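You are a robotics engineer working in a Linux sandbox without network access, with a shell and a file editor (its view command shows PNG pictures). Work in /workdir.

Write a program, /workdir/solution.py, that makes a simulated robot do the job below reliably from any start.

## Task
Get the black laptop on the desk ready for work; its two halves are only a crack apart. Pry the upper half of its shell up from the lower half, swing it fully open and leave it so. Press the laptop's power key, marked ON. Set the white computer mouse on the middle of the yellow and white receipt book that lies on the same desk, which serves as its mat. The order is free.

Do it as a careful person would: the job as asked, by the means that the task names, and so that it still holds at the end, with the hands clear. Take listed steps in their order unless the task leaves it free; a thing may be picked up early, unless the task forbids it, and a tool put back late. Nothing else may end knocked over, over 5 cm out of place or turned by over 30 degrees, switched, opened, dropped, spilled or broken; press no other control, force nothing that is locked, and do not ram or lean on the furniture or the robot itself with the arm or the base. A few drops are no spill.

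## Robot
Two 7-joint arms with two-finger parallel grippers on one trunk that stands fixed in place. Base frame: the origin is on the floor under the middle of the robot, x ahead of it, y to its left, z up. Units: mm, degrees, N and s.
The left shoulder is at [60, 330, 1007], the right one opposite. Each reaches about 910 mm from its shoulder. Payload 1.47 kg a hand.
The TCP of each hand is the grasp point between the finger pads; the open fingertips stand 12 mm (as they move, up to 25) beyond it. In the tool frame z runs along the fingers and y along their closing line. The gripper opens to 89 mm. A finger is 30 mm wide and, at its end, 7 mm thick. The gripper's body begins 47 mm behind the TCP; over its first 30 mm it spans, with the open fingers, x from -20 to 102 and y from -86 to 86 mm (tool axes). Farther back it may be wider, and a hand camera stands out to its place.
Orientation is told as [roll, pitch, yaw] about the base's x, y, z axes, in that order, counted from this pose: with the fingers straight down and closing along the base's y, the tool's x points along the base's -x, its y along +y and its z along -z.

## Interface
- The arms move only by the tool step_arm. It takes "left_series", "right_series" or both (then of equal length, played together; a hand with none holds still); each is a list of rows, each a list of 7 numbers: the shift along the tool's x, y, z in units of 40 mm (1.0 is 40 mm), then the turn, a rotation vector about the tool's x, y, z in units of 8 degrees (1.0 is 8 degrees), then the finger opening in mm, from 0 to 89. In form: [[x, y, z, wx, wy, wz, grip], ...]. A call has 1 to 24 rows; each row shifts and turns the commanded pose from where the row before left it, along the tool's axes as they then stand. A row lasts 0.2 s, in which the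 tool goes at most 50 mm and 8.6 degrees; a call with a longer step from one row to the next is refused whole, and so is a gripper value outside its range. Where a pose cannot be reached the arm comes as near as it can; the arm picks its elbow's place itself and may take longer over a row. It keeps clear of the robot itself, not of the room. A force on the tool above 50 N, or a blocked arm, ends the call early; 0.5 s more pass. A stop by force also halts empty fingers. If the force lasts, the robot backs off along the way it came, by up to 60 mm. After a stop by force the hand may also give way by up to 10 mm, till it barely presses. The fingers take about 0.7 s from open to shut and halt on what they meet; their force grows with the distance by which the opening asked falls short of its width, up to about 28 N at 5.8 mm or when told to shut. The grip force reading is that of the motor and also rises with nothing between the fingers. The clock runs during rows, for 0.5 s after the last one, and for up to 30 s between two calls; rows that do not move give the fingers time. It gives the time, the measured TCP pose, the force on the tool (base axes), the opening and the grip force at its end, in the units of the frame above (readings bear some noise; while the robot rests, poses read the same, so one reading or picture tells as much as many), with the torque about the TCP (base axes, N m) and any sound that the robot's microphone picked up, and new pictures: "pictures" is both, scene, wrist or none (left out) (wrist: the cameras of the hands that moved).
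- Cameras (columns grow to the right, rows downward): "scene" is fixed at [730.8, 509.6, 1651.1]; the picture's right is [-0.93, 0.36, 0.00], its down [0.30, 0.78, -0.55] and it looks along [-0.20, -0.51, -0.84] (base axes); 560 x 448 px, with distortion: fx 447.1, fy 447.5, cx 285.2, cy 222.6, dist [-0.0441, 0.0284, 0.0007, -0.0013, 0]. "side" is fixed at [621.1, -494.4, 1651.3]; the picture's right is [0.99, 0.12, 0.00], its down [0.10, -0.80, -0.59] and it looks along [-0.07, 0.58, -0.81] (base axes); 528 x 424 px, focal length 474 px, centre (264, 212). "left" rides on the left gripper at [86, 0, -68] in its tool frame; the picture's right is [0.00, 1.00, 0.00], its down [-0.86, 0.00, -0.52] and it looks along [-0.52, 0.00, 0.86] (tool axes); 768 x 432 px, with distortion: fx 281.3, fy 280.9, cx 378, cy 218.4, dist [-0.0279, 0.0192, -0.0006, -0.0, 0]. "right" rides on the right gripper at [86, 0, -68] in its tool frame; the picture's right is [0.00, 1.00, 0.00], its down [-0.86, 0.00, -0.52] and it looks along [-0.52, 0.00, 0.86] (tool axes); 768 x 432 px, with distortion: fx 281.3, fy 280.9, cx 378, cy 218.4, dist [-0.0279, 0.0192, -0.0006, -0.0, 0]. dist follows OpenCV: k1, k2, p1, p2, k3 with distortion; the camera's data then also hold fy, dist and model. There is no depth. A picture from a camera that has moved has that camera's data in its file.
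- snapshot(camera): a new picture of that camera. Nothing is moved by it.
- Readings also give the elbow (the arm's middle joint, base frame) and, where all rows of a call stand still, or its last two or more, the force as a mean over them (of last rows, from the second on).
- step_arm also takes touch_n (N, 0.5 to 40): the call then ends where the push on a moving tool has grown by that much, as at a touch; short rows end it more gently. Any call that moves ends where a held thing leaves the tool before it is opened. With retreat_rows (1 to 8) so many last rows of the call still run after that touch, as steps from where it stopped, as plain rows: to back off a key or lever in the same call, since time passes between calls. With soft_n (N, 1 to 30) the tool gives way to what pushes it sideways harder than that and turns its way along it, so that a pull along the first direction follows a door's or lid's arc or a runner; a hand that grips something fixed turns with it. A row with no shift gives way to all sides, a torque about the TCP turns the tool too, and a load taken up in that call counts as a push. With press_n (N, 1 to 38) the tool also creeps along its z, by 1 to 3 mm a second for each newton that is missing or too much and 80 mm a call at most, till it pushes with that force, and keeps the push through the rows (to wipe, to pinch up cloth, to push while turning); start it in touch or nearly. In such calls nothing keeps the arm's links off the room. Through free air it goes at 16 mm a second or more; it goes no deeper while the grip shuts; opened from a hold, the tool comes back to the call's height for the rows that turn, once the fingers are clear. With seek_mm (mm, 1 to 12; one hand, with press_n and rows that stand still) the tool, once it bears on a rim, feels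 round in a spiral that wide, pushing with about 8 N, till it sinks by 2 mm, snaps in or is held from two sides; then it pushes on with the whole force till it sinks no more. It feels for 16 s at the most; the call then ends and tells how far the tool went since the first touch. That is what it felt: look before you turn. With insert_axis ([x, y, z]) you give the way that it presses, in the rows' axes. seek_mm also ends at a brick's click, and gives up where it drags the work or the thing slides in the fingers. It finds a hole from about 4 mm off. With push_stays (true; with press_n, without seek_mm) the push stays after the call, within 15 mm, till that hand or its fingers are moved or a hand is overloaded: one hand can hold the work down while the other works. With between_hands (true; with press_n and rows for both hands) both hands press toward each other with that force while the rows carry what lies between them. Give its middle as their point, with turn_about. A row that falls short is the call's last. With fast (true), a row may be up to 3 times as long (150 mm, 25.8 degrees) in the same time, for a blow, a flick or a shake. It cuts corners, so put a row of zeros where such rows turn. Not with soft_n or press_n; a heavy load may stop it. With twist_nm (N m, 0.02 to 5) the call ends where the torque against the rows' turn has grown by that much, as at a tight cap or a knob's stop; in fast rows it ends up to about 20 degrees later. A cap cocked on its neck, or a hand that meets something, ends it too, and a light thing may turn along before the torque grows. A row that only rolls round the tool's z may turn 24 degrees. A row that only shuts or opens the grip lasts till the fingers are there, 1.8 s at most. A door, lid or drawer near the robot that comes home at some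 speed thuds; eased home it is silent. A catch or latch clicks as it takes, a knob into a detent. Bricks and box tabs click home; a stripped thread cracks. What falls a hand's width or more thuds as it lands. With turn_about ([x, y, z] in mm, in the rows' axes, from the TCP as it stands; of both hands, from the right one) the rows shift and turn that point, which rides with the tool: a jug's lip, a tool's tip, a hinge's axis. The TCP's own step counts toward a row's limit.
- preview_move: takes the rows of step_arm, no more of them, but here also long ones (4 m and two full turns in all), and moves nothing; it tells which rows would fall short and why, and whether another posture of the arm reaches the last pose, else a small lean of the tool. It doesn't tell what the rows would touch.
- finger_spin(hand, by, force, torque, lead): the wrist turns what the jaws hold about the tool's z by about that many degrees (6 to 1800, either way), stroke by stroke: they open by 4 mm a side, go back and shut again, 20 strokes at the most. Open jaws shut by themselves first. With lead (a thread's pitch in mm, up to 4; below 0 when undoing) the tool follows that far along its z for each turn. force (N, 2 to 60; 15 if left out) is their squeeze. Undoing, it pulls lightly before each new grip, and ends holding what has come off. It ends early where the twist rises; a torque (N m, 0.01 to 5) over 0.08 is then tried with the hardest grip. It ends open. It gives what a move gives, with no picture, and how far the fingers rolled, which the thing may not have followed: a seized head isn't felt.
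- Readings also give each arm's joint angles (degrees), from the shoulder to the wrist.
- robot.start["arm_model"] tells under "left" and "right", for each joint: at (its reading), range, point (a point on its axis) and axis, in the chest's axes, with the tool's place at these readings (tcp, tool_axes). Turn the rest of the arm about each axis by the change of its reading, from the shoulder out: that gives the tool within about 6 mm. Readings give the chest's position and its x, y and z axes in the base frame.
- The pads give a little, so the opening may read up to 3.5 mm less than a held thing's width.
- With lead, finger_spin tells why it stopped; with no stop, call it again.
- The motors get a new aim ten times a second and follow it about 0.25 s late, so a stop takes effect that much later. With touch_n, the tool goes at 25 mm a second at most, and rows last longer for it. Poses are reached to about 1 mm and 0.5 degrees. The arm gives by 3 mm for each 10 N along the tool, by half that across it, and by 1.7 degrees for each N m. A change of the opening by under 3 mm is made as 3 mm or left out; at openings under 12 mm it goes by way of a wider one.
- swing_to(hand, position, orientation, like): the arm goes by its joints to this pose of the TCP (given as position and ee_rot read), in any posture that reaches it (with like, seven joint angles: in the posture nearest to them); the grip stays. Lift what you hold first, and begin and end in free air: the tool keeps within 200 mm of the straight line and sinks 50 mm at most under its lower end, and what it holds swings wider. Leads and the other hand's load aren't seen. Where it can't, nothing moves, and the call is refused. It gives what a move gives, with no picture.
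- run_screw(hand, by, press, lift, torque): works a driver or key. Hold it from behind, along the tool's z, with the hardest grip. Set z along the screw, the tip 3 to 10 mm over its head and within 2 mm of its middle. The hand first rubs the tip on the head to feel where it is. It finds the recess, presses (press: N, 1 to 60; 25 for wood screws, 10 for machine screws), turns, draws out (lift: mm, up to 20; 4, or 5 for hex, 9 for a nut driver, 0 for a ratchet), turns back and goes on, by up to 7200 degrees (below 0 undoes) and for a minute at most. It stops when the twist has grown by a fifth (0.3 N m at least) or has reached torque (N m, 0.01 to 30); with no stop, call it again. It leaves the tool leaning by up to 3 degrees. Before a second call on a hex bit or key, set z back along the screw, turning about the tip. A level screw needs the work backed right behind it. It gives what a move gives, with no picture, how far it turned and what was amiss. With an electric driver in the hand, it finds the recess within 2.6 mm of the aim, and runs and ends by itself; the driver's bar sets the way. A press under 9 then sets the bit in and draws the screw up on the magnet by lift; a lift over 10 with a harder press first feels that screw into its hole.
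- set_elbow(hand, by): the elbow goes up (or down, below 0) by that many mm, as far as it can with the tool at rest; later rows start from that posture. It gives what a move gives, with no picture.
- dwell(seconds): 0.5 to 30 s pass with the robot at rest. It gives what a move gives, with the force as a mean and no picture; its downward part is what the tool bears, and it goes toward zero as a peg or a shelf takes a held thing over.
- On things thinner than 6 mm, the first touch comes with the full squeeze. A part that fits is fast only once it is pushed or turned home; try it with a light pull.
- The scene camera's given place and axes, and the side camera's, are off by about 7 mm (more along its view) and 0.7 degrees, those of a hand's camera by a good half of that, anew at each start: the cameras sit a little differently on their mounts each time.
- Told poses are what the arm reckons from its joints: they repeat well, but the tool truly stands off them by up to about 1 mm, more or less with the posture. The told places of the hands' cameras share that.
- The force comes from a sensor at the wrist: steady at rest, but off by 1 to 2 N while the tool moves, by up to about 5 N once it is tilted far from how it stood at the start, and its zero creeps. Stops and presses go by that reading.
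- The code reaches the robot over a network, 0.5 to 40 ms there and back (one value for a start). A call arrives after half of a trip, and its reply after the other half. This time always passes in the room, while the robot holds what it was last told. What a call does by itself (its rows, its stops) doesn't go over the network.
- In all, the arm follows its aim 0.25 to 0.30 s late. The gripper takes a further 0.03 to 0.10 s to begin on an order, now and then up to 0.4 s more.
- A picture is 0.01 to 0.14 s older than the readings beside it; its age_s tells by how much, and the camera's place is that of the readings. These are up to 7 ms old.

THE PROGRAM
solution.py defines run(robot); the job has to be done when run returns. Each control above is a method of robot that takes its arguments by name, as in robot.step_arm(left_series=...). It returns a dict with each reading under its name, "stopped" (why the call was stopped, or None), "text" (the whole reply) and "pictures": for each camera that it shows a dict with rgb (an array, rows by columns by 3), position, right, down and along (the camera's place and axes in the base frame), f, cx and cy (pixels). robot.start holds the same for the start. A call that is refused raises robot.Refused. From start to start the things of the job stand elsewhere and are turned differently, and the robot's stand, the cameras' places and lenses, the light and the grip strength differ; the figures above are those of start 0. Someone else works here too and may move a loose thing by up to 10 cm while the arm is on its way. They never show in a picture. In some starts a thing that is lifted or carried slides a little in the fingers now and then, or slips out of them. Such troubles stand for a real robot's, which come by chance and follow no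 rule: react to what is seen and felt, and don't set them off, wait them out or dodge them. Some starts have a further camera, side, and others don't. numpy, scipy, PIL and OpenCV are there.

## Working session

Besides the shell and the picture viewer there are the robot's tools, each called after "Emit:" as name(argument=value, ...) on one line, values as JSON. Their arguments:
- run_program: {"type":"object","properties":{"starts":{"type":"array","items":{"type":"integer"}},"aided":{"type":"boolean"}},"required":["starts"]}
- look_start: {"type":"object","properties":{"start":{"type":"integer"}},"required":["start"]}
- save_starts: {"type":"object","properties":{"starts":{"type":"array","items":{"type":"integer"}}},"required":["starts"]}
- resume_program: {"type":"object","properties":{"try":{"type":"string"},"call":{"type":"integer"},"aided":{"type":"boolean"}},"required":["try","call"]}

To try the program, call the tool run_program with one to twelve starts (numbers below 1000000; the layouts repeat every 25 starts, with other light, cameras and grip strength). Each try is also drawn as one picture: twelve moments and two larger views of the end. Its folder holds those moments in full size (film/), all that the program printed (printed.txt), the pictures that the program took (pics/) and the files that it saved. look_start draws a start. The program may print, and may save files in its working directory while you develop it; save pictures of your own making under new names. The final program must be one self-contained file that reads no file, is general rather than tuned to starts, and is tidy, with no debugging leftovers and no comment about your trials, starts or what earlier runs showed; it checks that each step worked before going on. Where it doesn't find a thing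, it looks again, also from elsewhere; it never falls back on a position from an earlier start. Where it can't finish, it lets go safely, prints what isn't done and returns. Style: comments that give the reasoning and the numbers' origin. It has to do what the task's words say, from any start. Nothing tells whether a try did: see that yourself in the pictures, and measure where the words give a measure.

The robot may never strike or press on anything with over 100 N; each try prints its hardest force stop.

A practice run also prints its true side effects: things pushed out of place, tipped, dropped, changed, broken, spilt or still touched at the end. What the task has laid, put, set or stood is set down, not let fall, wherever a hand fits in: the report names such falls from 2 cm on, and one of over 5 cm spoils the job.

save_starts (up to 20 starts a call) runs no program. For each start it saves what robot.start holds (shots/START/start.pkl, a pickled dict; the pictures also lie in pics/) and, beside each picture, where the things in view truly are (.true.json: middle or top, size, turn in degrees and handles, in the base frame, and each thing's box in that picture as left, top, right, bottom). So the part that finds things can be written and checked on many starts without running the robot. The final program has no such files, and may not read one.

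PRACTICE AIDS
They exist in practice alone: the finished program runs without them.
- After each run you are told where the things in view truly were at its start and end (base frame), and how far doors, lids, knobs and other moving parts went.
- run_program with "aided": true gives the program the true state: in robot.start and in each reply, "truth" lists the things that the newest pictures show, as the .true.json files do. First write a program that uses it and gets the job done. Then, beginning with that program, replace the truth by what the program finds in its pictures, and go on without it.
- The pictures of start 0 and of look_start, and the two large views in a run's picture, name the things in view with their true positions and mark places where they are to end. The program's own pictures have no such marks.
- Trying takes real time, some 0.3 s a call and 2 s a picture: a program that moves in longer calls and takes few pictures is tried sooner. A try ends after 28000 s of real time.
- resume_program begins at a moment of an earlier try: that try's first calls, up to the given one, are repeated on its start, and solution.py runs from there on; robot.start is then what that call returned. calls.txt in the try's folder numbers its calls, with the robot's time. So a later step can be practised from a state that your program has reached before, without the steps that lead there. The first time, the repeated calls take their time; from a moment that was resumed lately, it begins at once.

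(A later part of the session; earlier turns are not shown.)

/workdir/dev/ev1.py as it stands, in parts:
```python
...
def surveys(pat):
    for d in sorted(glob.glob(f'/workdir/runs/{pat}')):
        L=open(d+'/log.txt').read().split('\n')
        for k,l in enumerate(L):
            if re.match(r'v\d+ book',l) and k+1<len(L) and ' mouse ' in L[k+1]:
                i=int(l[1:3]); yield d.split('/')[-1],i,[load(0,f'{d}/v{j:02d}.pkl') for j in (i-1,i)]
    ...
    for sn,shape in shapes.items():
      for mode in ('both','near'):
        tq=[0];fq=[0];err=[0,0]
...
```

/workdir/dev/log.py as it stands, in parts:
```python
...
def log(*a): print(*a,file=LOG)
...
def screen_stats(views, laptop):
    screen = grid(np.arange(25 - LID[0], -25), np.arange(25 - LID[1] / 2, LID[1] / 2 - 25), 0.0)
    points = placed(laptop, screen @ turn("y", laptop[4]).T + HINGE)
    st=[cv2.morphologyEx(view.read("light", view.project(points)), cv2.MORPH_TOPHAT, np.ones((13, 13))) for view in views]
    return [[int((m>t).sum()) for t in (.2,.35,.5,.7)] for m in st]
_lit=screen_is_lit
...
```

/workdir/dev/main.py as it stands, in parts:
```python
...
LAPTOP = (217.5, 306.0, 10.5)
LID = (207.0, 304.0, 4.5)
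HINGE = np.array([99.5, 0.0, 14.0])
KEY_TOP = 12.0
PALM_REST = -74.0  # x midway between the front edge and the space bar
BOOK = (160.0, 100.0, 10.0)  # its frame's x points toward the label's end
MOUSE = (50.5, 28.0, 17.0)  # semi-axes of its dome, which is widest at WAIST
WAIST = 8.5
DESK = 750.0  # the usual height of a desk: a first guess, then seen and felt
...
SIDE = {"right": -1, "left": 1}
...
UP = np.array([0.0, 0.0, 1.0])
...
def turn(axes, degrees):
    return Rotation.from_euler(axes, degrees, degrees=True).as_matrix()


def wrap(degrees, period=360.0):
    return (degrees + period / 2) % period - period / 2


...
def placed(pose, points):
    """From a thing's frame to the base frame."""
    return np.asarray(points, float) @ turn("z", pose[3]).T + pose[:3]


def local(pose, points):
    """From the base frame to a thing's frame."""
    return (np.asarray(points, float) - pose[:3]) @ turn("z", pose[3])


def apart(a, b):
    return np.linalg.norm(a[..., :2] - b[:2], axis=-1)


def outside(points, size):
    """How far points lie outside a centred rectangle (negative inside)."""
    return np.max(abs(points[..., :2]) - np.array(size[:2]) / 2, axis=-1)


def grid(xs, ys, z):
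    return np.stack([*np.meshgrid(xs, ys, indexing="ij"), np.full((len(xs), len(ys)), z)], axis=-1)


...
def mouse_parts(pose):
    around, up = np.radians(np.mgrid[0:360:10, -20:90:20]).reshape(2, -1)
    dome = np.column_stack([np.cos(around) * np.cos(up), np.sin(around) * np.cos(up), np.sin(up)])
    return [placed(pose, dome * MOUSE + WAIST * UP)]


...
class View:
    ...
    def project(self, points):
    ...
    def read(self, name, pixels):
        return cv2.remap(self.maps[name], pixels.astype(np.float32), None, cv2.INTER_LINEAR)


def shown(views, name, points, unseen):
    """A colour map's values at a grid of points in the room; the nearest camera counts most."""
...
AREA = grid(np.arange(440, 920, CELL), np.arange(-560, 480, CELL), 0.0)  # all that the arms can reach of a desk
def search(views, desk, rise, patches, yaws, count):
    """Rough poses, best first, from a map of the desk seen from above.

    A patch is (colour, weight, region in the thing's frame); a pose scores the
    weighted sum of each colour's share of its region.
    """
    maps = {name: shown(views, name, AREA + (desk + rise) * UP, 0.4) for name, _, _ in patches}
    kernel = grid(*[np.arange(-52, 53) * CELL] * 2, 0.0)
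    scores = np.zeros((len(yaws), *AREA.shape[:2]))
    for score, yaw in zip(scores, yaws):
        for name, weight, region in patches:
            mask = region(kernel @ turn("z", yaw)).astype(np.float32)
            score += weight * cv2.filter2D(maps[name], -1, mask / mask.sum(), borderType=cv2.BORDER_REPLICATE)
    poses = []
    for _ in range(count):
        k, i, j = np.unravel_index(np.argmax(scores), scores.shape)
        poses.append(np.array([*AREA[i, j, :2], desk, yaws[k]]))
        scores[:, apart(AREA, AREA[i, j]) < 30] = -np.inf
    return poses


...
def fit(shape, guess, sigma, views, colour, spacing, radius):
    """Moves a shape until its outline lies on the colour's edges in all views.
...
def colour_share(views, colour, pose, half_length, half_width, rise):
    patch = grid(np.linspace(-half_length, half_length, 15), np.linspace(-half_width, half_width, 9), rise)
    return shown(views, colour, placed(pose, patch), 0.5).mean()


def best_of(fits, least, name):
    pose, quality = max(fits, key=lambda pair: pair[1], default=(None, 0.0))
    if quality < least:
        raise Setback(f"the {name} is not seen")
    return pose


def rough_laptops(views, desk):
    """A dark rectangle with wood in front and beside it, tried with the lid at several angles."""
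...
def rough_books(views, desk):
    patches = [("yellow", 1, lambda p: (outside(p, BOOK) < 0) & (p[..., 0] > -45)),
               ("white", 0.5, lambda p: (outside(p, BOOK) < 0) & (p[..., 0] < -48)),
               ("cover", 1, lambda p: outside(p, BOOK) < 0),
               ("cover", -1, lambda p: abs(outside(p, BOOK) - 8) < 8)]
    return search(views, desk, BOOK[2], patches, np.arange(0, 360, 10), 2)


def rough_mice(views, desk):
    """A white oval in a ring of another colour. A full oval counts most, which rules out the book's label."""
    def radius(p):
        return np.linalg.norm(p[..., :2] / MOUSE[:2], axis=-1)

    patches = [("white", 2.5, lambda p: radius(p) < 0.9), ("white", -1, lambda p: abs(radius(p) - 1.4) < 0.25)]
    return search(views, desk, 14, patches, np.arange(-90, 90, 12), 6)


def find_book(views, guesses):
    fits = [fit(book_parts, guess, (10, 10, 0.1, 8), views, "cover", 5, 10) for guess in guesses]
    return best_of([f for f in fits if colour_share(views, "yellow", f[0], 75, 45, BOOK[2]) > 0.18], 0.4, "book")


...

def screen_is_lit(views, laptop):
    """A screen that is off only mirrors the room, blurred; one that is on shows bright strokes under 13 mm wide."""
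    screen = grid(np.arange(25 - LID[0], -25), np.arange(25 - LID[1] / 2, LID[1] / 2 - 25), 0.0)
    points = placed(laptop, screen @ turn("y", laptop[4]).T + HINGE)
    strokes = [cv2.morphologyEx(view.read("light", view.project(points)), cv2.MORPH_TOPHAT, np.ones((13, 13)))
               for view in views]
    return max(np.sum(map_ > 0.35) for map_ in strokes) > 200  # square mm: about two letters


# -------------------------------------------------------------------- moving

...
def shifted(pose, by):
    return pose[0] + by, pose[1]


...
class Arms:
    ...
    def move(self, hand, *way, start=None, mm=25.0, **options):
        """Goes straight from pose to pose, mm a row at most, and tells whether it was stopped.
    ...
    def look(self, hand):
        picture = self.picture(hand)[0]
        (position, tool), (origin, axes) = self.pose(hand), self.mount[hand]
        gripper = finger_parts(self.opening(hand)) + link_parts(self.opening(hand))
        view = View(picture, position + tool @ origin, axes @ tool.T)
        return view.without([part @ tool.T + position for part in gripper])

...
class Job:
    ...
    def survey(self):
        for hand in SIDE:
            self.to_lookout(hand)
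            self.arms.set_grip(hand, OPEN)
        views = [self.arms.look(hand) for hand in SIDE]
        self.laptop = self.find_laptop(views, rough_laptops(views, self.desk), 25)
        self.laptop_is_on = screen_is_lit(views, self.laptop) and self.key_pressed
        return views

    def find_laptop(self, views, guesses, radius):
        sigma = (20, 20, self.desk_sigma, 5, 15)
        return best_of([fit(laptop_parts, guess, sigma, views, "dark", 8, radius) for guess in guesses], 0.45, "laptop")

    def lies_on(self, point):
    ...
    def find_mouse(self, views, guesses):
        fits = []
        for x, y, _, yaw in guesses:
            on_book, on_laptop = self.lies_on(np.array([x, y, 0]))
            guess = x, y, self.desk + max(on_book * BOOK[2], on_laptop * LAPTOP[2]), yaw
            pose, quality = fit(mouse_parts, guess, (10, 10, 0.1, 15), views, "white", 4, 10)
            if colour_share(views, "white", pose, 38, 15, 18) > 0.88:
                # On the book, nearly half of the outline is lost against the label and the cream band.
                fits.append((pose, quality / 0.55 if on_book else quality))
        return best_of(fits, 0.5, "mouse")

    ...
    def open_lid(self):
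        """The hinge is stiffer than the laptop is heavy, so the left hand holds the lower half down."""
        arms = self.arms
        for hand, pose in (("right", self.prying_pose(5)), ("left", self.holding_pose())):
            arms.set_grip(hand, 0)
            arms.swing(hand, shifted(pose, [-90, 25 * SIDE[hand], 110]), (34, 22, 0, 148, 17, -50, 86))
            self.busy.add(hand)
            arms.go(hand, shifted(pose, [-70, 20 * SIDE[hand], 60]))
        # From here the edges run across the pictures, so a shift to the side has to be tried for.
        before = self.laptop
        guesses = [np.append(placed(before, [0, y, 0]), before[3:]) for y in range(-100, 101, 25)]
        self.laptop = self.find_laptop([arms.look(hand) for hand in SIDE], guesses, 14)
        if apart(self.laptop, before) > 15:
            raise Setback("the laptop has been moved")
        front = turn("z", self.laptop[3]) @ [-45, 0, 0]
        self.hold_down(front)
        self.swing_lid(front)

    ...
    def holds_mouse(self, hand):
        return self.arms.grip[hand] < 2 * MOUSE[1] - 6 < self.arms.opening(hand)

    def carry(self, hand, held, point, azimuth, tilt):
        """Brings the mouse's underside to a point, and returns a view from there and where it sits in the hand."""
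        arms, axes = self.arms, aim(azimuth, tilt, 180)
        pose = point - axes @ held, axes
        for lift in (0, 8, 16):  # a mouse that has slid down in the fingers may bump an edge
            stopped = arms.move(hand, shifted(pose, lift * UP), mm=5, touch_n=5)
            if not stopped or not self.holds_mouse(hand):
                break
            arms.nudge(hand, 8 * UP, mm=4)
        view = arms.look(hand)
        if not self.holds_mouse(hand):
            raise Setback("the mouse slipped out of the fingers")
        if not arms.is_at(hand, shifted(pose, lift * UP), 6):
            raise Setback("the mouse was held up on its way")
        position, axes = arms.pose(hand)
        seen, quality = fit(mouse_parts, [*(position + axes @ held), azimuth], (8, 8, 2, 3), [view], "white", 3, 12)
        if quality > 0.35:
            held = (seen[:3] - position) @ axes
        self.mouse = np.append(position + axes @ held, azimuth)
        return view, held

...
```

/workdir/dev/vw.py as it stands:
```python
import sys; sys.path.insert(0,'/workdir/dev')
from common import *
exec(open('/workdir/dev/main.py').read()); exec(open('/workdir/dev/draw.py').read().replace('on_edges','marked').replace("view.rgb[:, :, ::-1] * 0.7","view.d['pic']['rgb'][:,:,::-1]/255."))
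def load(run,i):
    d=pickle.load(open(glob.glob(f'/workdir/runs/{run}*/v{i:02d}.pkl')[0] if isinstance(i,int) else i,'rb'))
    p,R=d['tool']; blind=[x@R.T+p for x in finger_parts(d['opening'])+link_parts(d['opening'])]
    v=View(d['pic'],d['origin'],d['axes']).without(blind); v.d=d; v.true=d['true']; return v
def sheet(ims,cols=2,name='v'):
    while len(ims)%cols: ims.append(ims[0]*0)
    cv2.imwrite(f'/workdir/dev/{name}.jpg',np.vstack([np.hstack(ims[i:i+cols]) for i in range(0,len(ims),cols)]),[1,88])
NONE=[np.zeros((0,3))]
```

View /workdir/dev/v.jpg

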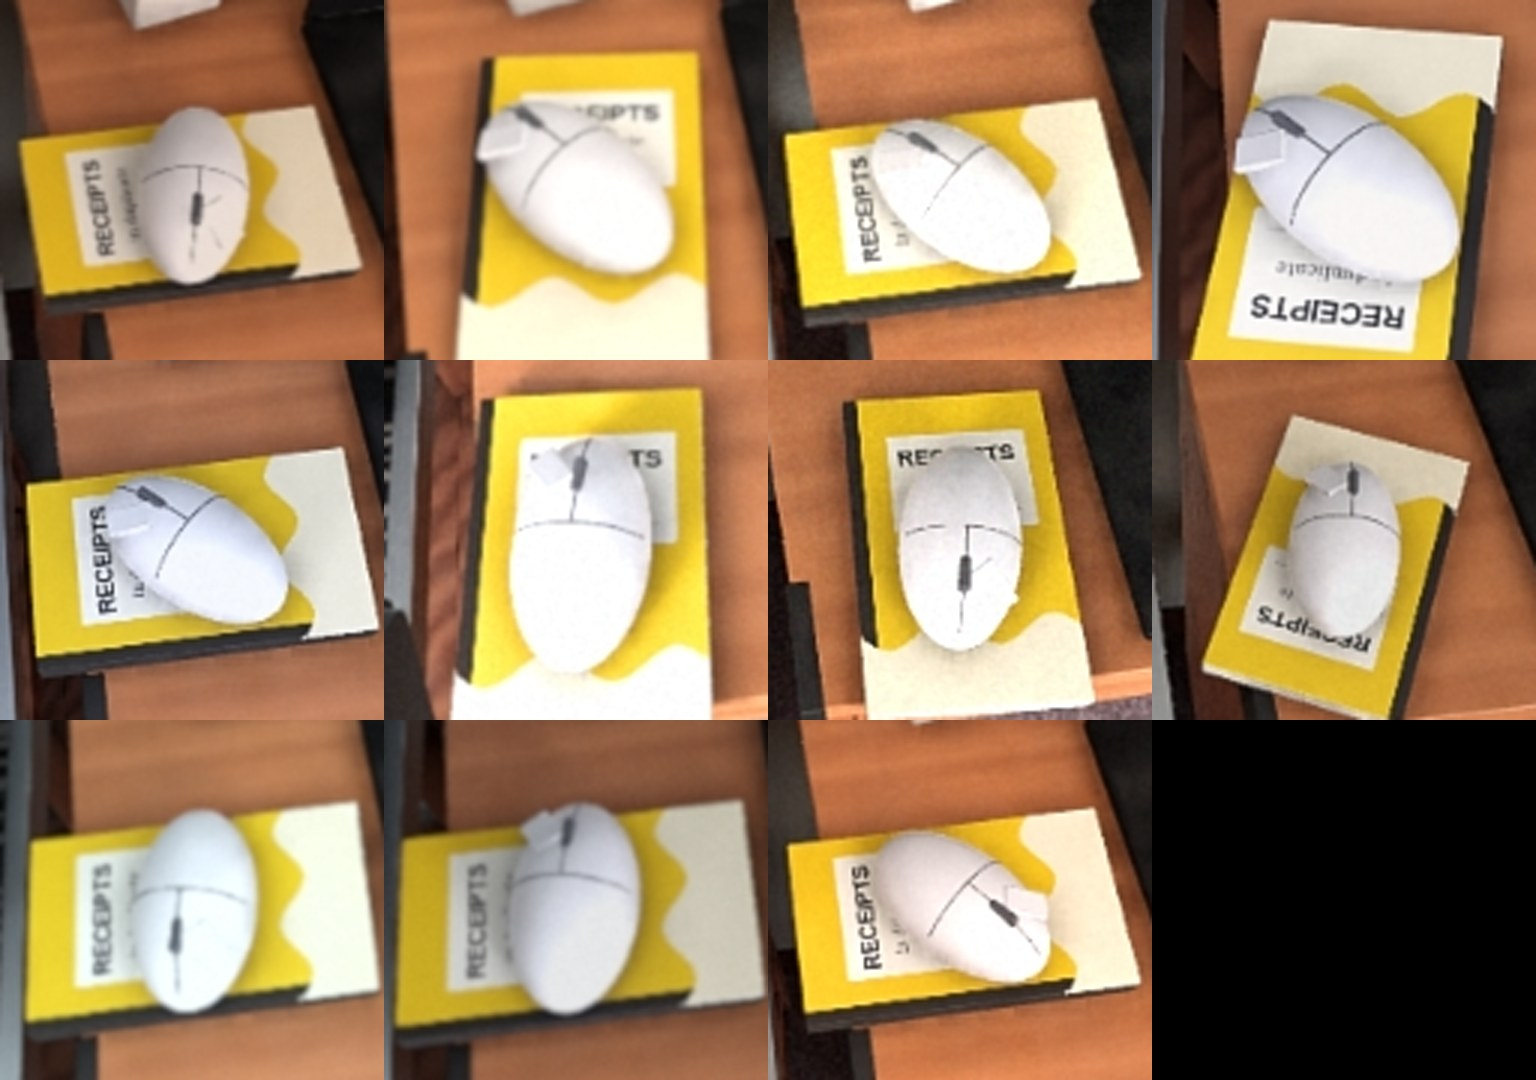

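```bash
cd /workdir && python - <<'E'
s=open('dev/main.py').read()
s=s.replace('''        scores[:, apart(AREA, AREA[i, j]) < 30] = -np.inf
''','''        scores[(abs(wrap(yaws - yaws[k])) < 30)[:, None, None] & (apart(AREA, AREA[i, j]) < 14)] = -np.inf
''')
s=s.replace('np.arange(-90, 90, 12), 6)','np.arange(-90, 90, 12), 20)')
s=s.replace('np.mgrid[0:360:10, -20:90:20]','np.mgrid[0:360:10, -30:90:20]')
open('dev/main.py','w').write(s)
E
sed -i "s/shapes={.*/shapes={'low':mouse_parts,'tall':dome(-30,(50.5,28,18),9)}/; s/for mode in ('both','near')/for mode in ('near',)/" dev/ev1.py; time python dev/ev1.py
```

```text
('low', 'near', False) 26 true [0.69 0.72 0.74 0.75 0.75] false [0.43 0.43 0.43 0.46] err [1.5 1.2] [2.8 5. ]
('low', 'near', True) 11 true [0.52 0.58 0.62 0.62 0.62] false [0.42 0.43 0.45 0.48] err [2.6 1.8] [ 7.7 13.4]
('tall', 'near', False) 26 true [0.75 0.79 0.79 0.82 0.88] false [0.42 0.43 0.46 0.46] err [1.6 1. ] [3.7 4.5]
('tall', 'near', True) 11 true [0.54 0.58 0.62 0.63 0.63] false [0.43 0.44 0.45 0.46] err [2.7 2. ] [ 7.5 13.7]
real	0m31.201s
user	0m30.646s
sys	0m0.088s
```

```bash
cd /workdir && cat > dev/ev2.py <<'E'
__name__='x'
exec(open('/workdir/dev/ev1.py').read())
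def dome(lo,M,W):
    def parts(pose):
        around, up = np.radians(np.mgrid[0:360:10, lo:90:20]).reshape(2, -1)
        d = np.column_stack([np.cos(around) * np.cos(up), np.sin(around) * np.cos(up), np.sin(up)])
        return [placed(pose, d * M + W * UP)]
    return parts
shapes={'old':dome(-20,(50.5,28,17),8.5),'low':mouse_parts,'tall':dome(-30,(50.5,28,18),9),'tall2':dome(-30,(50,28,18),9)}
res={}
for d in sorted(glob.glob('/workdir/runs/01[123]_*')):
    L=open(d+'/log.txt').read().split('\n')
    for k,l in enumerate(L):
        if re.match(r'v\d+ mouse \[',l) and ' book ' not in L[k-1]:
            v=load(0,f'{d}/v{l[1:3]}.pkl'); t=v.true['mouse']; R=v.d['tool'][1]; az=np.degrees(np.arctan2(R[1,1],R[0,1]))+90
            for sn,sh in shapes.items():
                p,q=fit(sh,t+[2,-2,0,2],(10,10,.1,15),[v],'white',4,10)
                res.setdefault((sn,R[2,2]<-.98),[]).append([*((p-t)[:3]@turn('z',az))[:2],wrap(p[3]-t[3],180),q])
for k,v in sorted(res.items()):
    v=np.array(v); print(k,len(v),v.mean(0).round(2),v.std(0).round(2),'minq',v[:,3].min().round(2))
shape=shapes['tall']
for name,i,vs in surveys('01[123]_*'):
    T=vs[1].true; t=T['mouse']
    if t[2]<755: continue
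    out=[]
    for x,y,_,yaw in rough_mice(vs,750.):
        ob=outside(local(T['book'],np.array([x,y,0])),BOOK)<0
        if not ob: continue
        g=np.array([x,y,760,yaw]); w=vs[1:]
        p,q=fit(shape,g,(10,10,.1,15),w,'white',4,10)
        pts=shape(p)[0]; c=p[:3]+9*UP; pts=(c+(pts-c)*0.9)[None]
        out.append((round(q,2),round(float(shown(w,'white',pts,.5).mean()),2),round(float(colour_share(w,'white',p,38,15,18)),2),int(apart(p,t)),int(abs(wrap(p[3]-t[3],180)))))
    print(name,[tuple(map(float,o)) for o in sorted(set(out),reverse=True)[:5]])
E
python dev/ev2.py
```

```text
('low', np.False_) 25 [-0.43 -0.    0.66  0.9 ] [0.72 0.75 0.69 0.07] minq 0.76
('low', np.True_) 17 [-0.73 -0.16 -0.26  0.95] [0.33 0.23 0.31 0.03] minq 0.86
('old', np.False_) 25 [-0.19  0.01  0.63  0.91] [0.73 0.76 0.71 0.06] minq 0.75
('old', np.True_) 17 [-1.07 -0.16 -0.2   0.97] [0.33 0.22 0.35 0.02] minq 0.94
('tall', np.False_) 25 [-0.3   0.04  0.83  0.86] [0.79 0.8  0.88 0.08] minq 0.71
('tall', np.True_) 17 [-0.56 -0.17 -0.22  0.96] [0.35 0.23 0.33 0.02] minq 0.93
('tall2', np.False_) 25 [-0.63 -0.06  0.62  0.92] [0.8  0.82 0.66 0.07] minq 0.74
('tall2', np.True_) 17 [-0.28 -0.14 -0.28  0.95] [0.32 0.22 0.35 0.03] minq 0.88
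011_start15 [(0.71, 0.97, 0.98, 5.0, 1.0), (0.69, 0.97, 0.98, 6.0, 1.0), (0.68, 0.97, 0.98, 6.0, 1.0), (0.41, 0.9, 0.93, 17.0, 37.0), (0.28, 0.87, 0.9, 25.0, 53.0)]
012_start0 [(0.63, 1.0, 0.99, 1.0, 1.0), (0.43, 0.85, 0.9, 18.0, 41.0), (0.4, 0.85, 0.9, 18.0, 41.0), (0.35, 0.81, 0.9, 21.0, 48.0), (0.32, 0.85, 0.83, 17.0, 54.0)]
012_start11 [(0.68, 1.0, 0.99, 4.0, 0.0), (0.66, 1.0, 0.99, 4.0, 0.0), (0.32, 0.99, 0.98, 13.0, 24.0), (0.32, 0.83, 0.84, 20.0, 83.0), (0.28, 0.89, 0.89, 13.0, 75.0)]
012_start14 [(0.62, 1.0, 1.0, 0.0, 0.0), (0.29, 0.89, 0.93, 23.0, 75.0), (0.22, 0.99, 1.0, 15.0, 49.0), (0.18, 0.81, 0.9, 32.0, 46.0), (0.17, 0.91, 1.0, 24.0, 57.0)]
012_start21 [(0.66, 1.0, 0.99, 1.0, 1.0), (0.65, 1.0, 0.99, 1.0, 1.0), (0.44, 0.95, 0.94, 11.0, 13.0), (0.25, 0.82, 0.84, 21.0, 89.0), (0.24, 0.99, 1.0, 11.0, 31.0)]
013_start1 [(0.58, 1.0, 1.0, 1.0, 1.0), (0.57, 1.0, 1.0, 1.0, 0.0), (0.37, 0.97, 0.97, 10.0, 21.0), (0.35, 0.92, 0.92, 14.0, 21.0), (0.2, 0.74, 0.82, 18.0, 67.0)]
013_start2 [(0.54, 0.99, 0.99, 7.0, 13.0), (0.43, 0.99, 0.99, 8.0, 15.0), (0.42, 0.99, 0.99, 11.0, 15.0), (0.27, 0.69, 0.7, 26.0, 66.0), (0.23, 0.75, 0.84, 21.0, 54.0)]
013_start3 [(0.65, 0.99, 1.0, 1.0, 0.0), (0.45, 0.99, 1.0, 11.0, 5.0), (0.35, 0.9, 0.94, 17.0, 8.0), (0.34, 0.96, 0.97, 14.0, 35.0), (0.32, 0.9, 0.94, 17.0, 44.0)]
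013_start4 [(0.75, 1.0, 1.0, 2.0, 0.0), (0.65, 1.0, 0.99, 1.0, 2.0), (0.65, 1.0, 0.99, 1.0, 1.0), (0.34, 0.95, 0.96, 18.0, 36.0), (0.32, 0.97, 0.96, 7.0, 13.0)]
013_start5 [(0.63, 1.0, 1.0, 1.0, 0.0), (0.48, 0.97, 0.96, 6.0, 10.0), (0.42, 0.98, 0.98, 19.0, 31.0), (0.36, 0.97, 0.96, 22.0, 32.0), (0.34, 0.97, 0.97, 22.0, 45.0)]
013_start6 [(0.68, 0.98, 0.98, 0.0, 0.0), (0.31, 0.95, 0.94, 8.0, 37.0), (0.31, 0.94, 0.93, 7.0, 44.0), (0.31, 0.79, 0.88, 24.0, 65.0), (0.29, 0.81, 0.81, 16.0, 88.0)]
```

```bash
cd /workdir && python - <<'E'
s=open('dev/main.py').read()
def rep(a,b):
    global s
    assert s.count(a)==1,(s.count(a),a); s=s.replace(a,b)
rep('MOUSE = (50.5, 28.0, 17.0)','MOUSE = (50.0, 28.0, 18.0)')
rep('WAIST = 8.5','WAIST = 9.0')
rep('PALM_REST = -74.0  # x midway between the front edge and the space bar','PALM_REST = -82.0  # x of a strip where the mouse would stand safely, short of the space bar')
rep('np.arange(0, 360, 10), 2)','np.arange(0, 360, 10), 3)')
rep('''def best_of(fits, least, name):''','''def nearest(views, pose):
    """Small things are measured by the nearest camera alone: it sees them largest and most from above."""
    return [min(views, key=lambda view: apart(view.origin, pose))]


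def best_of(fits, least, name):''')
rep('(10, 10, 0.1, 8), views, "cover", 5, 10)','(10, 10, 0.1, 8), nearest(views, guess), "cover", 5, 10)')
rep('''            guess = x, y, self.desk + max(on_book * BOOK[2], on_laptop * LAPTOP[2]), yaw
            pose, quality = fit(mouse_parts, guess, (10, 10, 0.1, 15), views, "white", 4, 10)
''','''            guess = np.array([x, y, self.desk + max(on_book * BOOK[2], on_laptop * LAPTOP[2]), yaw])
            pose, quality = fit(mouse_parts, guess, (10, 10, 0.1, 15), nearest(views, guess), "white", 4, 10)
''')
rep('''                # On the book, nearly half of the outline is lost against the label and the cream band.
                fits.append((pose, quality / 0.55 if on_book else quality))
        return best_of(fits, 0.5, "mouse")''','''                # On the book, a third of the outline is lost against the label and the cream band.
                fits.append((pose, quality / 0.7 if on_book else quality))
        return best_of(fits, 0.55, "mouse")''')
a=s.index('def screen_is_lit'); b=s.index('# -------------------------------------------------------------------- moving')
s=s[:a]+'''def shows_letters(views, laptop):
    """Whether bright strokes under 13 mm wide are seen where this pose puts the lid.

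    The shell is plain, and a screen that is off only mirrors the room, blurred.
    """
    face = grid(np.arange(25 - LID[0], -25), np.arange(25 - LID[1] / 2, LID[1] / 2 - 25), 0.0)
    points = placed(laptop, face @ turn("y", laptop[4]).T + HINGE)
    strokes = [cv2.morphologyEx(view.read("light", view.project(points)), cv2.MORPH_TOPHAT, np.ones((13, 13)))
               for view in views]
    return max(np.sum(stroke > 0.2) for stroke in strokes) > 500  # square mm, a short word


'''+s[b:]
rep('''        self.laptop = self.find_laptop(views, rough_laptops(views, self.desk), 25)
        self.laptop_is_on = screen_is_lit(views, self.laptop) and self.key_pressed
        return views

    def find_laptop(self, views, guesses, radius):
        sigma = (20, 20, self.desk_sigma, 5, 15)
        return best_of([fit(laptop_parts, guess, sigma, views, "dark", 8, radius) for guess in guesses], 0.45, "laptop")
''','''        # An open laptop's lower half has the outline of a shut one; the letters on its keys give it away.
        fits = self.fit_laptop(views, rough_laptops(views, self.desk), 25)
        self.laptop = best_of([f for f in fits if f[0][4] > 60 or not shows_letters(views, f[0])], 0.45, "laptop")
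        self.laptop_is_on = self.key_pressed and shows_letters(views, self.laptop)
        return views

    def fit_laptop(self, views, guesses, radius):
        return [fit(laptop_parts, guess, (20, 20, self.desk_sigma, 5, 15), views, "dark", 8, radius) for guess in guesses]
''')
rep('self.laptop = self.find_laptop([arms.look(hand) for hand in SIDE], guesses, 14)','self.laptop = best_of(self.fit_laptop([arms.look(hand) for hand in SIDE], guesses, 14), 0.45, "laptop")')
rep('''            stopped = arms.move(hand, shifted(pose, lift * UP), mm=5, touch_n=5)
            if not stopped or not self.holds_mouse(hand):
                break
''','''            if not self.holds_mouse(hand) or not arms.move(hand, shifted(pose, lift * UP), mm=5, touch_n=5):
                break
''')
open('dev/main.py','w').write(s)
l=open('dev/log.py').read()
l=l[:l.index('_lit=')]+'''_lit=shows_letters
def shows_letters(views,laptop):
    r=_lit(views,laptop); log('  letters',int(laptop[4]),r,[s[0] for s in screen_stats(views,laptop)]); return r
'''
open('dev/log.py','w').write(l)
E
cat dev/main.py dev/log.py > solution.py
cat > dev/sum.py <<'E'
import sys,glob,re,numpy as np
for d in sorted(glob.glob(f'/workdir/runs/{sys.argv[1]}_*'),key=lambda s:int(s.split('start')[1])):
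    L=open(d+'/log.txt').read().split('\n'); out={}
    for l in L:
        m=re.match(r'v(\d+) (laptop|book|mouse|ON key) (.*) q \[(.*)\]',l)
        if m:
            q=m.group(4).split(', '); e=re.search(r'err \[(.*?)\]',l)
            out.setdefault(m.group(2),[]).append((q[0][1:] or '-')+(('/%.0f'%np.hypot(*np.array(e.group(1).split()[:2],float))) if e else ''))
        elif l.startswith('calib'): out.setdefault('cal',[]).append(l.split()[-1])
        elif 'SETBACK' in l: out.setdefault('SB',[]).append(l[8:]+';')
        elif 'thud' in l or 'left the tool' in l or 'blocked' in l or 'above 50' in l: out.setdefault('!',[]).append(l.split()[0]+' '+l[l.rindex(']')+1:][:70])
    print('==',d.split('/')[-1]); [print('  ',k,' '.join(v)) for k,v in out.items()]
E
```

```text
(no output)
```

Emit:
run_program(starts=[5,7,8,9,10,12,13], aided=true)

```text
start 5: the program ran to its end; ended at 211 s after 141 calls; force stops 0; side effects: none; picture: runs/014_start5/film.png
truly, at the start (base frame, mm): laptop lid middle [718.0, -14.0, 784.0], turned to 10.0 degrees (shut 0.0, open 95.0); wireless mouse middle [660.0, -265.0, 760.0], turned -12.0 degrees; receipt book middle [710.0, 235.0, 755.0], turned 0.0 degrees
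truly, at the end (base frame, mm): laptop lid middle [830.0, -12.0, 866.0], turned to 95.0 degrees (shut 0.0, open 95.0); laptop power key middle [801.0, -132.0, 760.0], slid to -0.0 (shut 0.0, open 2.0); wireless mouse middle [710.0, 234.0, 770.0], turned 82.0 degrees; receipt book middle [710.0, 235.0, 755.0], turned 0.0 degrees; left mouse button middle [738.0, 242.0, 784.0], slid to -0.0 (shut 0.0, open 2.0); laptop z key middle [724.0, 74.0, 760.0], slid to -0.0 (shut 0.0, open 2.0); laptop space key middle [687.0, -14.0, 760.0], slid to -0.0 (shut 0.0, open 2.0); laptop x key middle [725.0, 54.0, 760.0], slid to -0.0 (shut 0.0, open 2.0); laptop m key middle [727.0, -49.0, 760.0], slid to -0.0 (shut 0.0, open 2.0); laptop a key middle [745.0, 81.0, 760.0], slid to -0.0 (shut 0.0, open 2.0); laptop l key middle [748.0, -83.0, 760.0], slid to -0.0 (shut 0.0, open 2.0); printer power key middle [761.0, 396.0, 864.0], slid to -0.0 (shut 0.0, open 2.0); laptop c key middle [725.0, 33.0, 760.0], slid to -0.0 (shut 0.0, open 2.0); laptop s key middle [745.0, 60.0, 760.0], slid to -0.0 (shut 0.0, open 2.0); laptop n key middle [726.0, -28.0, 760.0], slid to -0.0 (shut 0.0, open 2.0); laptop k key middle [747.0, -63.0, 760.0], slid to -0.0 (shut 0.0, open 2.0)
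truly, parts that move: laptop lid turns from 0 (shut) to 95 (open) degrees: 10 at the start, 9.8 to 95 on the way, 95 at the end; left mouse button slides from 0 (shut) to 2 (open) mm: -0 at the start, -0 to -0 on the way, -0 at the end; computer power key slides from 0 (shut) to 2 (open) mm: -0 at the start, -0 to -0 on the way, -0 at the end; computer screen turns from -6 (shut) to 8 (open) degrees: -0 at the start, -0 to -0 on the way, -0 at the end; printer power key slides from 0 (shut) to 2 (open) mm: -0 at the start, -0 to -0 on the way, -0 at the end; printer copy key slides from 0 (shut) to 2 (open) mm: -0 at the start, -0 to -0 on the way, -0 at the end; printer test page key slides from 0 (shut) to 2 (open) mm: -0 at the start, -0 to -0 on the way, -0 at the end; speaker power key slides from 0 (shut) to 2 (open) mm: -0 at the start, -0 to -0 on the way, -0 at the end
The laptop is open and on, and the mouse is on the book.

start 7: the program ran to its end; ended at 214 s after 147 calls; force stops 0; side effects: none; picture: runs/014_start7/film.png
truly, at the start (base frame, mm): laptop lid middle [668.0, -14.0, 784.0], turned to 10.0 degrees (shut 0.0, open 95.0); wireless mouse middle [619.0, -357.0, 760.0], turned 91.0 degrees; receipt book middle [684.0, 251.0, 755.0], turned 93.0 degrees
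truly, at the end (base frame, mm): laptop lid middle [789.0, -3.0, 866.0], turned to 95.0 degrees (shut 0.0, open 95.0); laptop power key middle [767.0, -125.0, 760.0], slid to -0.0 (shut 0.0, open 2.0); wireless mouse middle [684.0, 252.0, 770.0], turned 132.0 degrees; receipt book middle [684.0, 251.0, 755.0], turned 93.0 degrees; printer power key middle [711.0, 396.0, 864.0], slid to -0.0 (shut 0.0, open 2.0); left mouse button middle [695.0, 279.0, 785.0], slid to -0.0 (shut 0.0, open 2.0); printer copy key middle [737.0, 396.0, 864.0], slid to -0.0 (shut 0.0, open 2.0); keyboard a key middle [534.0, -512.0, 764.0], slid to -0.0 (shut 0.0, open 2.0); keyboard q key middle [556.0, -507.0, 764.0], slid to -0.0 (shut 0.0, open 2.0); keyboard z key middle [513.0, -520.0, 764.0], slid to -0.0 (shut 0.0, open 2.0); keyboard one key middle [577.0, -500.0, 764.0], slid to -0.0 (shut 0.0, open 2.0); printer test page key middle [763.0, 396.0, 864.0], slid to -0.0 (shut 0.0, open 2.0); keyboard s key middle [534.0, -532.0, 764.0], slid to -0.0 (shut 0.0, open 2.0); keyboard w key middle [556.0, -527.0, 764.0], slid to -0.0 (shut 0.0, open 2.0); keyboard esc key middle [598.0, -508.0, 764.0], slid to -0.0 (shut 0.0, open 2.0); keyboard two key middle [577.0, -520.0, 764.0], slid to -0.0 (shut 0.0, open 2.0)
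truly, parts that move: laptop lid turns from 0 (shut) to 95 (open) degrees: 10 at the start, 9.8 to 95 on the way, 95 at the end; left mouse button slides from 0 (shut) to 2 (open) mm: -0 at the start, -0 to -0 on the way, -0 at the end; computer power key slides from 0 (shut) to 2 (open) mm: -0 at the start, -0 to -0 on the way, -0 at the end; computer screen turns from -6 (shut) to 8 (open) degrees: -0 at the start, -0 to -0 on the way, -0 at the end; printer power key slides from 0 (shut) to 2 (open) mm: -0 at the start, -0 to -0 on the way, -0 at the end; printer copy key slides from 0 (shut) to 2 (open) mm: -0 at the start, -0 to -0 on the way, -0 at the end; printer test page key slides from 0 (shut) to 2 (open) mm: -0 at the start, -0 to -0 on the way, -0 at the end; printer head cleaning key slides from 0 (shut) to 2 (open) mm: -0 at the start, -0 to -0 on the way, -0 at the end
Looking again: the mouse slipped out of the fingers.
The laptop is open and on, and the mouse is on the book.

start 8: the program ran to its end; ended at 208 s after 143 calls; force stops 0; side effects: none; picture: runs/014_start8/film.png
truly, at the start (base frame, mm): laptop lid middle [668.0, -14.0, 784.0], turned to 10.0 degrees (shut 0.0, open 95.0); wireless mouse middle [650.0, -257.0, 760.0], turned 144.0 degrees; receipt book middle [660.0, 235.0, 755.0], turned 0.0 degrees
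truly, at the end (base frame, mm): laptop lid middle [783.0, -9.0, 866.0], turned to 95.0 degrees (shut 0.0, open 95.0); laptop power key middle [756.0, -130.0, 760.0], slid to -0.0 (shut 0.0, open 2.0); wireless mouse middle [660.0, 240.0, 770.0], turned -100.0 degrees; receipt book middle [660.0, 235.0, 755.0], turned 0.0 degrees; left mouse button middle [632.0, 232.0, 784.0], slid to -0.0 (shut 0.0, open 2.0); laptop z key middle [676.0, 75.0, 760.0], slid to -0.0 (shut 0.0, open 2.0); laptop x key middle [677.0, 55.0, 760.0], slid to -0.0 (shut 0.0, open 2.0); laptop a key middle [696.0, 82.0, 760.0], slid to -0.0 (shut 0.0, open 2.0); laptop space key middle [640.0, -14.0, 760.0], slid to -0.0 (shut 0.0, open 2.0); printer power key middle [711.0, 396.0, 864.0], slid to -0.0 (shut 0.0, open 2.0); laptop l key middle [702.0, -82.0, 760.0], slid to -0.0 (shut 0.0, open 2.0); laptop m key middle [681.0, -48.0, 760.0], slid to -0.0 (shut 0.0, open 2.0); laptop s key middle [697.0, 62.0, 760.0], slid to -0.0 (shut 0.0, open 2.0); laptop c key middle [678.0, 34.0, 760.0], slid to -0.0 (shut 0.0, open 2.0); laptop k key middle [702.0, -61.0, 760.0], slid to -0.0 (shut 0.0, open 2.0); laptop q key middle [717.0, 89.0, 760.0], slid to -0.0 (shut 0.0, open 2.0)
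truly, parts that move: laptop lid turns from 0 (shut) to 95 (open) degrees: 10 at the start, 9.8 to 95 on the way, 95 at the end; left mouse button slides from 0 (shut) to 2 (open) mm: -0 at the start, -0 to -0 on the way, -0 at the end; computer power key slides from 0 (shut) to 2 (open) mm: -0 at the start, -0 to -0 on the way, -0 at the end; computer screen turns from -6 (shut) to 8 (open) degrees: -0 at the start, -0 to -0 on the way, -0 at the end; printer power key slides from 0 (shut) to 2 (open) mm: -0 at the start, -0 to -0 on the way, -0 at the end; printer copy key slides from 0 (shut) to 2 (open) mm: -0 at the start, -0 to -0 on the way, -0 at the end; speaker power key slides from 0 (shut) to 2 (open) mm: -0 at the start, -0 to -0 on the way, -0 at the end; speaker play key slides from 0 (shut) to 2 (open) mm: -0 at the start, -0 to -0 on the way, -0 at the end
The laptop is open and on, and the mouse is on the book.

start 9: the program ran to its end; ended at 266 s after 191 calls; force stops 0; side effects: none; picture: runs/014_start9/film.png
truly, at the start (base frame, mm): laptop lid middle [718.0, 36.0, 784.0], turned to 10.0 degrees (shut 0.0, open 95.0); wireless mouse middle [656.0, -211.0, 760.0], turned 154.0 degrees; receipt book middle [694.0, 291.0, 755.0], turned -93.0 degrees
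truly, at the end (base frame, mm): laptop lid middle [829.0, 38.0, 866.0], turned to 95.0 degrees (shut 0.0, open 95.0); laptop power key middle [801.0, -82.0, 760.0], slid to -0.0 (shut 0.0, open 2.0); wireless mouse middle [690.0, 290.0, 770.0], turned -92.0 degrees; receipt book middle [694.0, 291.0, 755.0], turned -93.0 degrees; left mouse button middle [663.0, 278.0, 785.0], slid to -0.0 (shut 0.0, open 2.0); keyboard z key middle [563.0, -470.0, 764.0], slid to -0.0 (shut 0.0, open 2.0); keyboard a key middle [584.0, -462.0, 764.0], slid to -0.0 (shut 0.0, open 2.0); keyboard q key middle [606.0, -457.0, 764.0], slid to -0.0 (shut 0.0, open 2.0); keyboard x key middle [563.0, -490.0, 764.0], slid to -0.0 (shut 0.0, open 2.0); keyboard s key middle [584.0, -482.0, 764.0], slid to -0.0 (shut 0.0, open 2.0); keyboard one key middle [627.0, -450.0, 764.0], slid to -0.0 (shut 0.0, open 2.0); keyboard w key middle [606.0, -477.0, 764.0], slid to -0.0 (shut 0.0, open 2.0); keyboard two key middle [627.0, -470.0, 764.0], slid to -0.0 (shut 0.0, open 2.0); keyboard c key middle [563.0, -510.0, 764.0], slid to -0.0 (shut 0.0, open 2.0); keyboard d key middle [584.0, -502.0, 764.0], slid to -0.0 (shut 0.0, open 2.0); keyboard esc key middle [648.0, -458.0, 764.0], slid to -0.0 (shut 0.0, open 2.0)
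truly, parts that move: laptop lid turns from 0 (shut) to 95 (open) degrees: 10 at the start, 9.8 to 95 on the way, 95 at the end; left mouse button slides from 0 (shut) to 2 (open) mm: -0 at the start, -0 to -0 on the way, -0 at the end; keyboard one key slides from 0 (shut) to 2 (open) mm: -0 at the start, -0 to -0 on the way, -0 at the end; keyboard q key slides from 0 (shut) to 2 (open) mm: -0 at the start, -0 to -0 on the way, -0 at the end; keyboard a key slides from 0 (shut) to 2 (open) mm: -0 at the start, -0 to -0 on the way, -0 at the end; keyboard z key slides from 0 (shut) to 2 (open) mm: -0 at the start, -0 to -0 on the way, -0 at the end; computer power key slides from 0 (shut) to 2 (open) mm: -0 at the start, -0 to -0 on the way, -0 at the end; keyboard esc key slides from 0 (shut) to 2 (open) mm: -0 at the start, -0 to -0 on the way, -0 at the end
Looking again: the mouse is not seen.
The laptop is open and on, and the mouse is on the book.

start 10: the program ran to its end; ended at 214 s after 147 calls; force stops 0; side effects: none; picture: runs/014_start10/film.png
truly, at the start (base frame, mm): laptop lid middle [718.0, -14.0, 784.0], turned to 10.0 degrees (shut 0.0, open 95.0); wireless mouse middle [627.0, -359.0, 760.0], turned 132.0 degrees; receipt book middle [710.0, 235.0, 755.0], turned 0.0 degrees
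truly, at the end (base frame, mm): laptop lid middle [837.0, -4.0, 866.0], turned to 95.0 degrees (shut 0.0, open 95.0); laptop power key middle [813.0, -126.0, 760.0], slid to -0.0 (shut 0.0, open 2.0); wireless mouse middle [711.0, 233.0, 770.0], turned 78.0 degrees; receipt book middle [710.0, 235.0, 755.0], turned 0.0 degrees; left mouse button middle [739.0, 240.0, 784.0], slid to -0.0 (shut 0.0, open 2.0); laptop z key middle [728.0, 77.0, 760.0], slid to -0.0 (shut 0.0, open 2.0); laptop space key middle [694.0, -13.0, 760.0], slid to -0.0 (shut 0.0, open 2.0); laptop x key middle [729.0, 57.0, 760.0], slid to -0.0 (shut 0.0, open 2.0); laptop a key middle [748.0, 84.0, 760.0], slid to -0.0 (shut 0.0, open 2.0); printer power key middle [761.0, 396.0, 864.0], slid to -0.0 (shut 0.0, open 2.0); laptop m key middle [735.0, -46.0, 760.0], slid to -0.0 (shut 0.0, open 2.0); laptop c key middle [730.0, 36.0, 760.0], slid to -0.0 (shut 0.0, open 2.0); laptop s key middle [749.0, 64.0, 760.0], slid to -0.0 (shut 0.0, open 2.0); laptop l key middle [758.0, -79.0, 760.0], slid to -0.0 (shut 0.0, open 2.0); laptop q key middle [768.0, 92.0, 760.0], slid to -0.0 (shut 0.0, open 2.0); laptop n key middle [734.0, -25.0, 760.0], slid to -0.0 (shut 0.0, open 2.0)
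truly, parts that move: laptop lid turns from 0 (shut) to 95 (open) degrees: 10 at the start, 9.8 to 95 on the way, 95 at the end; left mouse button slides from 0 (shut) to 2 (open) mm: -0 at the start, -0 to -0 on the way, -0 at the end; computer power key slides from 0 (shut) to 2 (open) mm: -0 at the start, -0 to -0 on the way, -0 at the end; computer screen turns from -6 (shut) to 8 (open) degrees: -0 at the start, -0 to -0 on the way, -0 at the end; printer power key slides from 0 (shut) to 2 (open) mm: -0 at the start, -0 to -0 on the way, -0 at the end; printer copy key slides from 0 (shut) to 2 (open) mm: -0 at the start, -0 to -0 on the way, -0 at the end; printer test page key slides from 0 (shut) to 2 (open) mm: -0 at the start, -0 to -0 on the way, -0 at the end; printer head cleaning key slides from 0 (shut) to 2 (open) mm: -0 at the start, -0 to -0 on the way, -0 at the end
The laptop is open and on, and the mouse is on the book.

start 12: the program ran to its end; ended at 319 s after 239 calls; force stops 0; side effects: none; picture: runs/014_start12/film.png
truly, at the start (base frame, mm): laptop lid middle [718.0, 36.0, 784.0], turned to 10.0 degrees (shut 0.0, open 95.0); wireless mouse middle [628.0, -214.0, 760.0], turned 3.0 degrees; receipt book middle [687.0, 272.0, 755.0], turned -103.0 degrees
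truly, at the end (base frame, mm): laptop lid middle [830.0, 39.0, 866.0], turned to 95.0 degrees (shut 0.0, open 95.0); laptop power key middle [802.0, -82.0, 760.0], slid to -0.0 (shut 0.0, open 2.0); wireless mouse middle [639.0, -180.0, 760.0], turned 49.0 degrees; receipt book middle [687.0, 272.0, 755.0], turned -103.0 degrees; left mouse button middle [667.0, -188.0, 774.0], slid to -0.0 (shut 0.0, open 2.0); laptop space key middle [687.0, 36.0, 760.0], slid to -0.0 (shut 0.0, open 2.0); laptop z key middle [724.0, 125.0, 760.0], slid to -0.0 (shut 0.0, open 2.0); laptop x key middle [725.0, 104.0, 760.0], slid to -0.0 (shut 0.0, open 2.0); laptop c key middle [725.0, 84.0, 760.0], slid to -0.0 (shut 0.0, open 2.0); laptop v key middle [726.0, 63.0, 760.0], slid to -0.0 (shut 0.0, open 2.0); laptop a key middle [745.0, 131.0, 760.0], slid to -0.0 (shut 0.0, open 2.0); laptop s key middle [745.0, 111.0, 760.0], slid to -0.0 (shut 0.0, open 2.0); laptop b key middle [726.0, 43.0, 760.0], slid to -0.0 (shut 0.0, open 2.0); laptop d key middle [746.0, 90.0, 760.0], slid to -0.0 (shut 0.0, open 2.0); laptop middle [720.0, 36.0, 757.0], turned -89.0 degrees; laptop f key middle [746.0, 70.0, 760.0], slid to -0.0 (shut 0.0, open 2.0)
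truly, parts that move: laptop lid turns from 0 (shut) to 95 (open) degrees: 10 at the start, 9.8 to 95 on the way, 95 at the end; left mouse button slides from 0 (shut) to 2 (open) mm: -0 at the start, -0 to -0 on the way, -0 at the end; keyboard one key slides from 0 (shut) to 2 (open) mm: -0 at the start, -0 to -0 on the way, -0 at the end; keyboard q key slides from 0 (shut) to 2 (open) mm: -0 at the start, -0 to -0 on the way, -0 at the end; keyboard a key slides from 0 (shut) to 2 (open) mm: -0 at the start, -0 to -0 on the way, -0 at the end; keyboard z key slides from 0 (shut) to 2 (open) mm: -0 at the start, -0 to -0 on the way, -0 at the end; computer power key slides from 0 (shut) to 2 (open) mm: -0 at the start, -0 to -0 on the way, -0 at the end; keyboard esc key slides from 0 (shut) to 2 (open) mm: -0 at the start, -0 to -0 on the way, -0 at the end
Looking again: the mouse is not seen.
Looking again: the mouse is not seen.
Looking again: the mouse is not seen.
Looking again: the mouse is not seen.
Looking again: the mouse is not seen.
Looking again: the mouse is not seen.
Looking again: the mouse is not seen.
Looking again: the mouse is not seen.
Not done: the mouse is not on the middle of the book.

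start 13: the program ran to its end; ended at 207 s after 140 calls; force stops 0; side effects: none; picture: runs/014_start13/film.png
truly, at the start (base frame, mm): laptop lid middle [718.0, 36.0, 784.0], turned to 10.0 degrees (shut 0.0, open 95.0); wireless mouse middle [664.0, -236.0, 760.0], turned -83.0 degrees; receipt book middle [673.0, 283.0, 755.0], turned 85.0 degrees
truly, at the end (base frame, mm): laptop lid middle [833.0, 41.0, 866.0], turned to 95.0 degrees (shut 0.0, open 95.0); laptop power key middle [806.0, -80.0, 760.0], slid to -0.0 (shut 0.0, open 2.0); wireless mouse middle [674.0, 281.0, 770.0], turned -96.0 degrees; receipt book middle [673.0, 283.0, 755.0], turned 85.0 degrees; left mouse button middle [647.0, 272.0, 785.0], slid to -0.0 (shut 0.0, open 2.0); laptop z key middle [726.0, 125.0, 760.0], slid to -0.0 (shut 0.0, open 2.0); laptop x key middle [727.0, 104.0, 760.0], slid to -0.0 (shut 0.0, open 2.0); laptop space key middle [690.0, 36.0, 760.0], slid to -0.0 (shut 0.0, open 2.0); laptop c key middle [727.0, 84.0, 760.0], slid to -0.0 (shut 0.0, open 2.0); laptop a key middle [746.0, 132.0, 760.0], slid to -0.0 (shut 0.0, open 2.0); laptop s key middle [747.0, 111.0, 760.0], slid to -0.0 (shut 0.0, open 2.0); laptop v key middle [728.0, 63.0, 760.0], slid to -0.0 (shut 0.0, open 2.0); laptop d key middle [748.0, 91.0, 760.0], slid to -0.0 (shut 0.0, open 2.0); laptop q key middle [767.0, 138.0, 760.0], slid to -0.0 (shut 0.0, open 2.0); laptop b key middle [729.0, 43.0, 760.0], slid to -0.0 (shut 0.0, open 2.0); laptop middle [723.0, 37.0, 757.0], turned -88.0 degrees
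truly, parts that move: laptop lid turns from 0 (shut) to 95 (open) degrees: 10 at the start, 9.8 to 95 on the way, 95 at the end; left mouse button slides from 0 (shut) to 2 (open) mm: -0 at the start, -0 to -0 on the way, -0 at the end; keyboard one key slides from 0 (shut) to 2 (open) mm: -0 at the start, -0 to -0 on the way, -0 at the end; keyboard q key slides from 0 (shut) to 2 (open) mm: -0 at the start, -0 to -0 on the way, -0 at the end; keyboard a key slides from 0 (shut) to 2 (open) mm: -0 at the start, -0 to -0 on the way, -0 at the end; keyboard z key slides from 0 (shut) to 2 (open) mm: -0 at the start, -0 to -0 on the way, -0 at the end; computer power key slides from 0 (shut) to 2 (open) mm: -0 at the start, -0 to -0 on the way, -0 at the end; keyboard esc key slides from 0 (shut) to 2 (open) mm: -0 at the start, -0 to -0 on the way, -0 at the end
The laptop is open and on, and the mouse is on the book.
```

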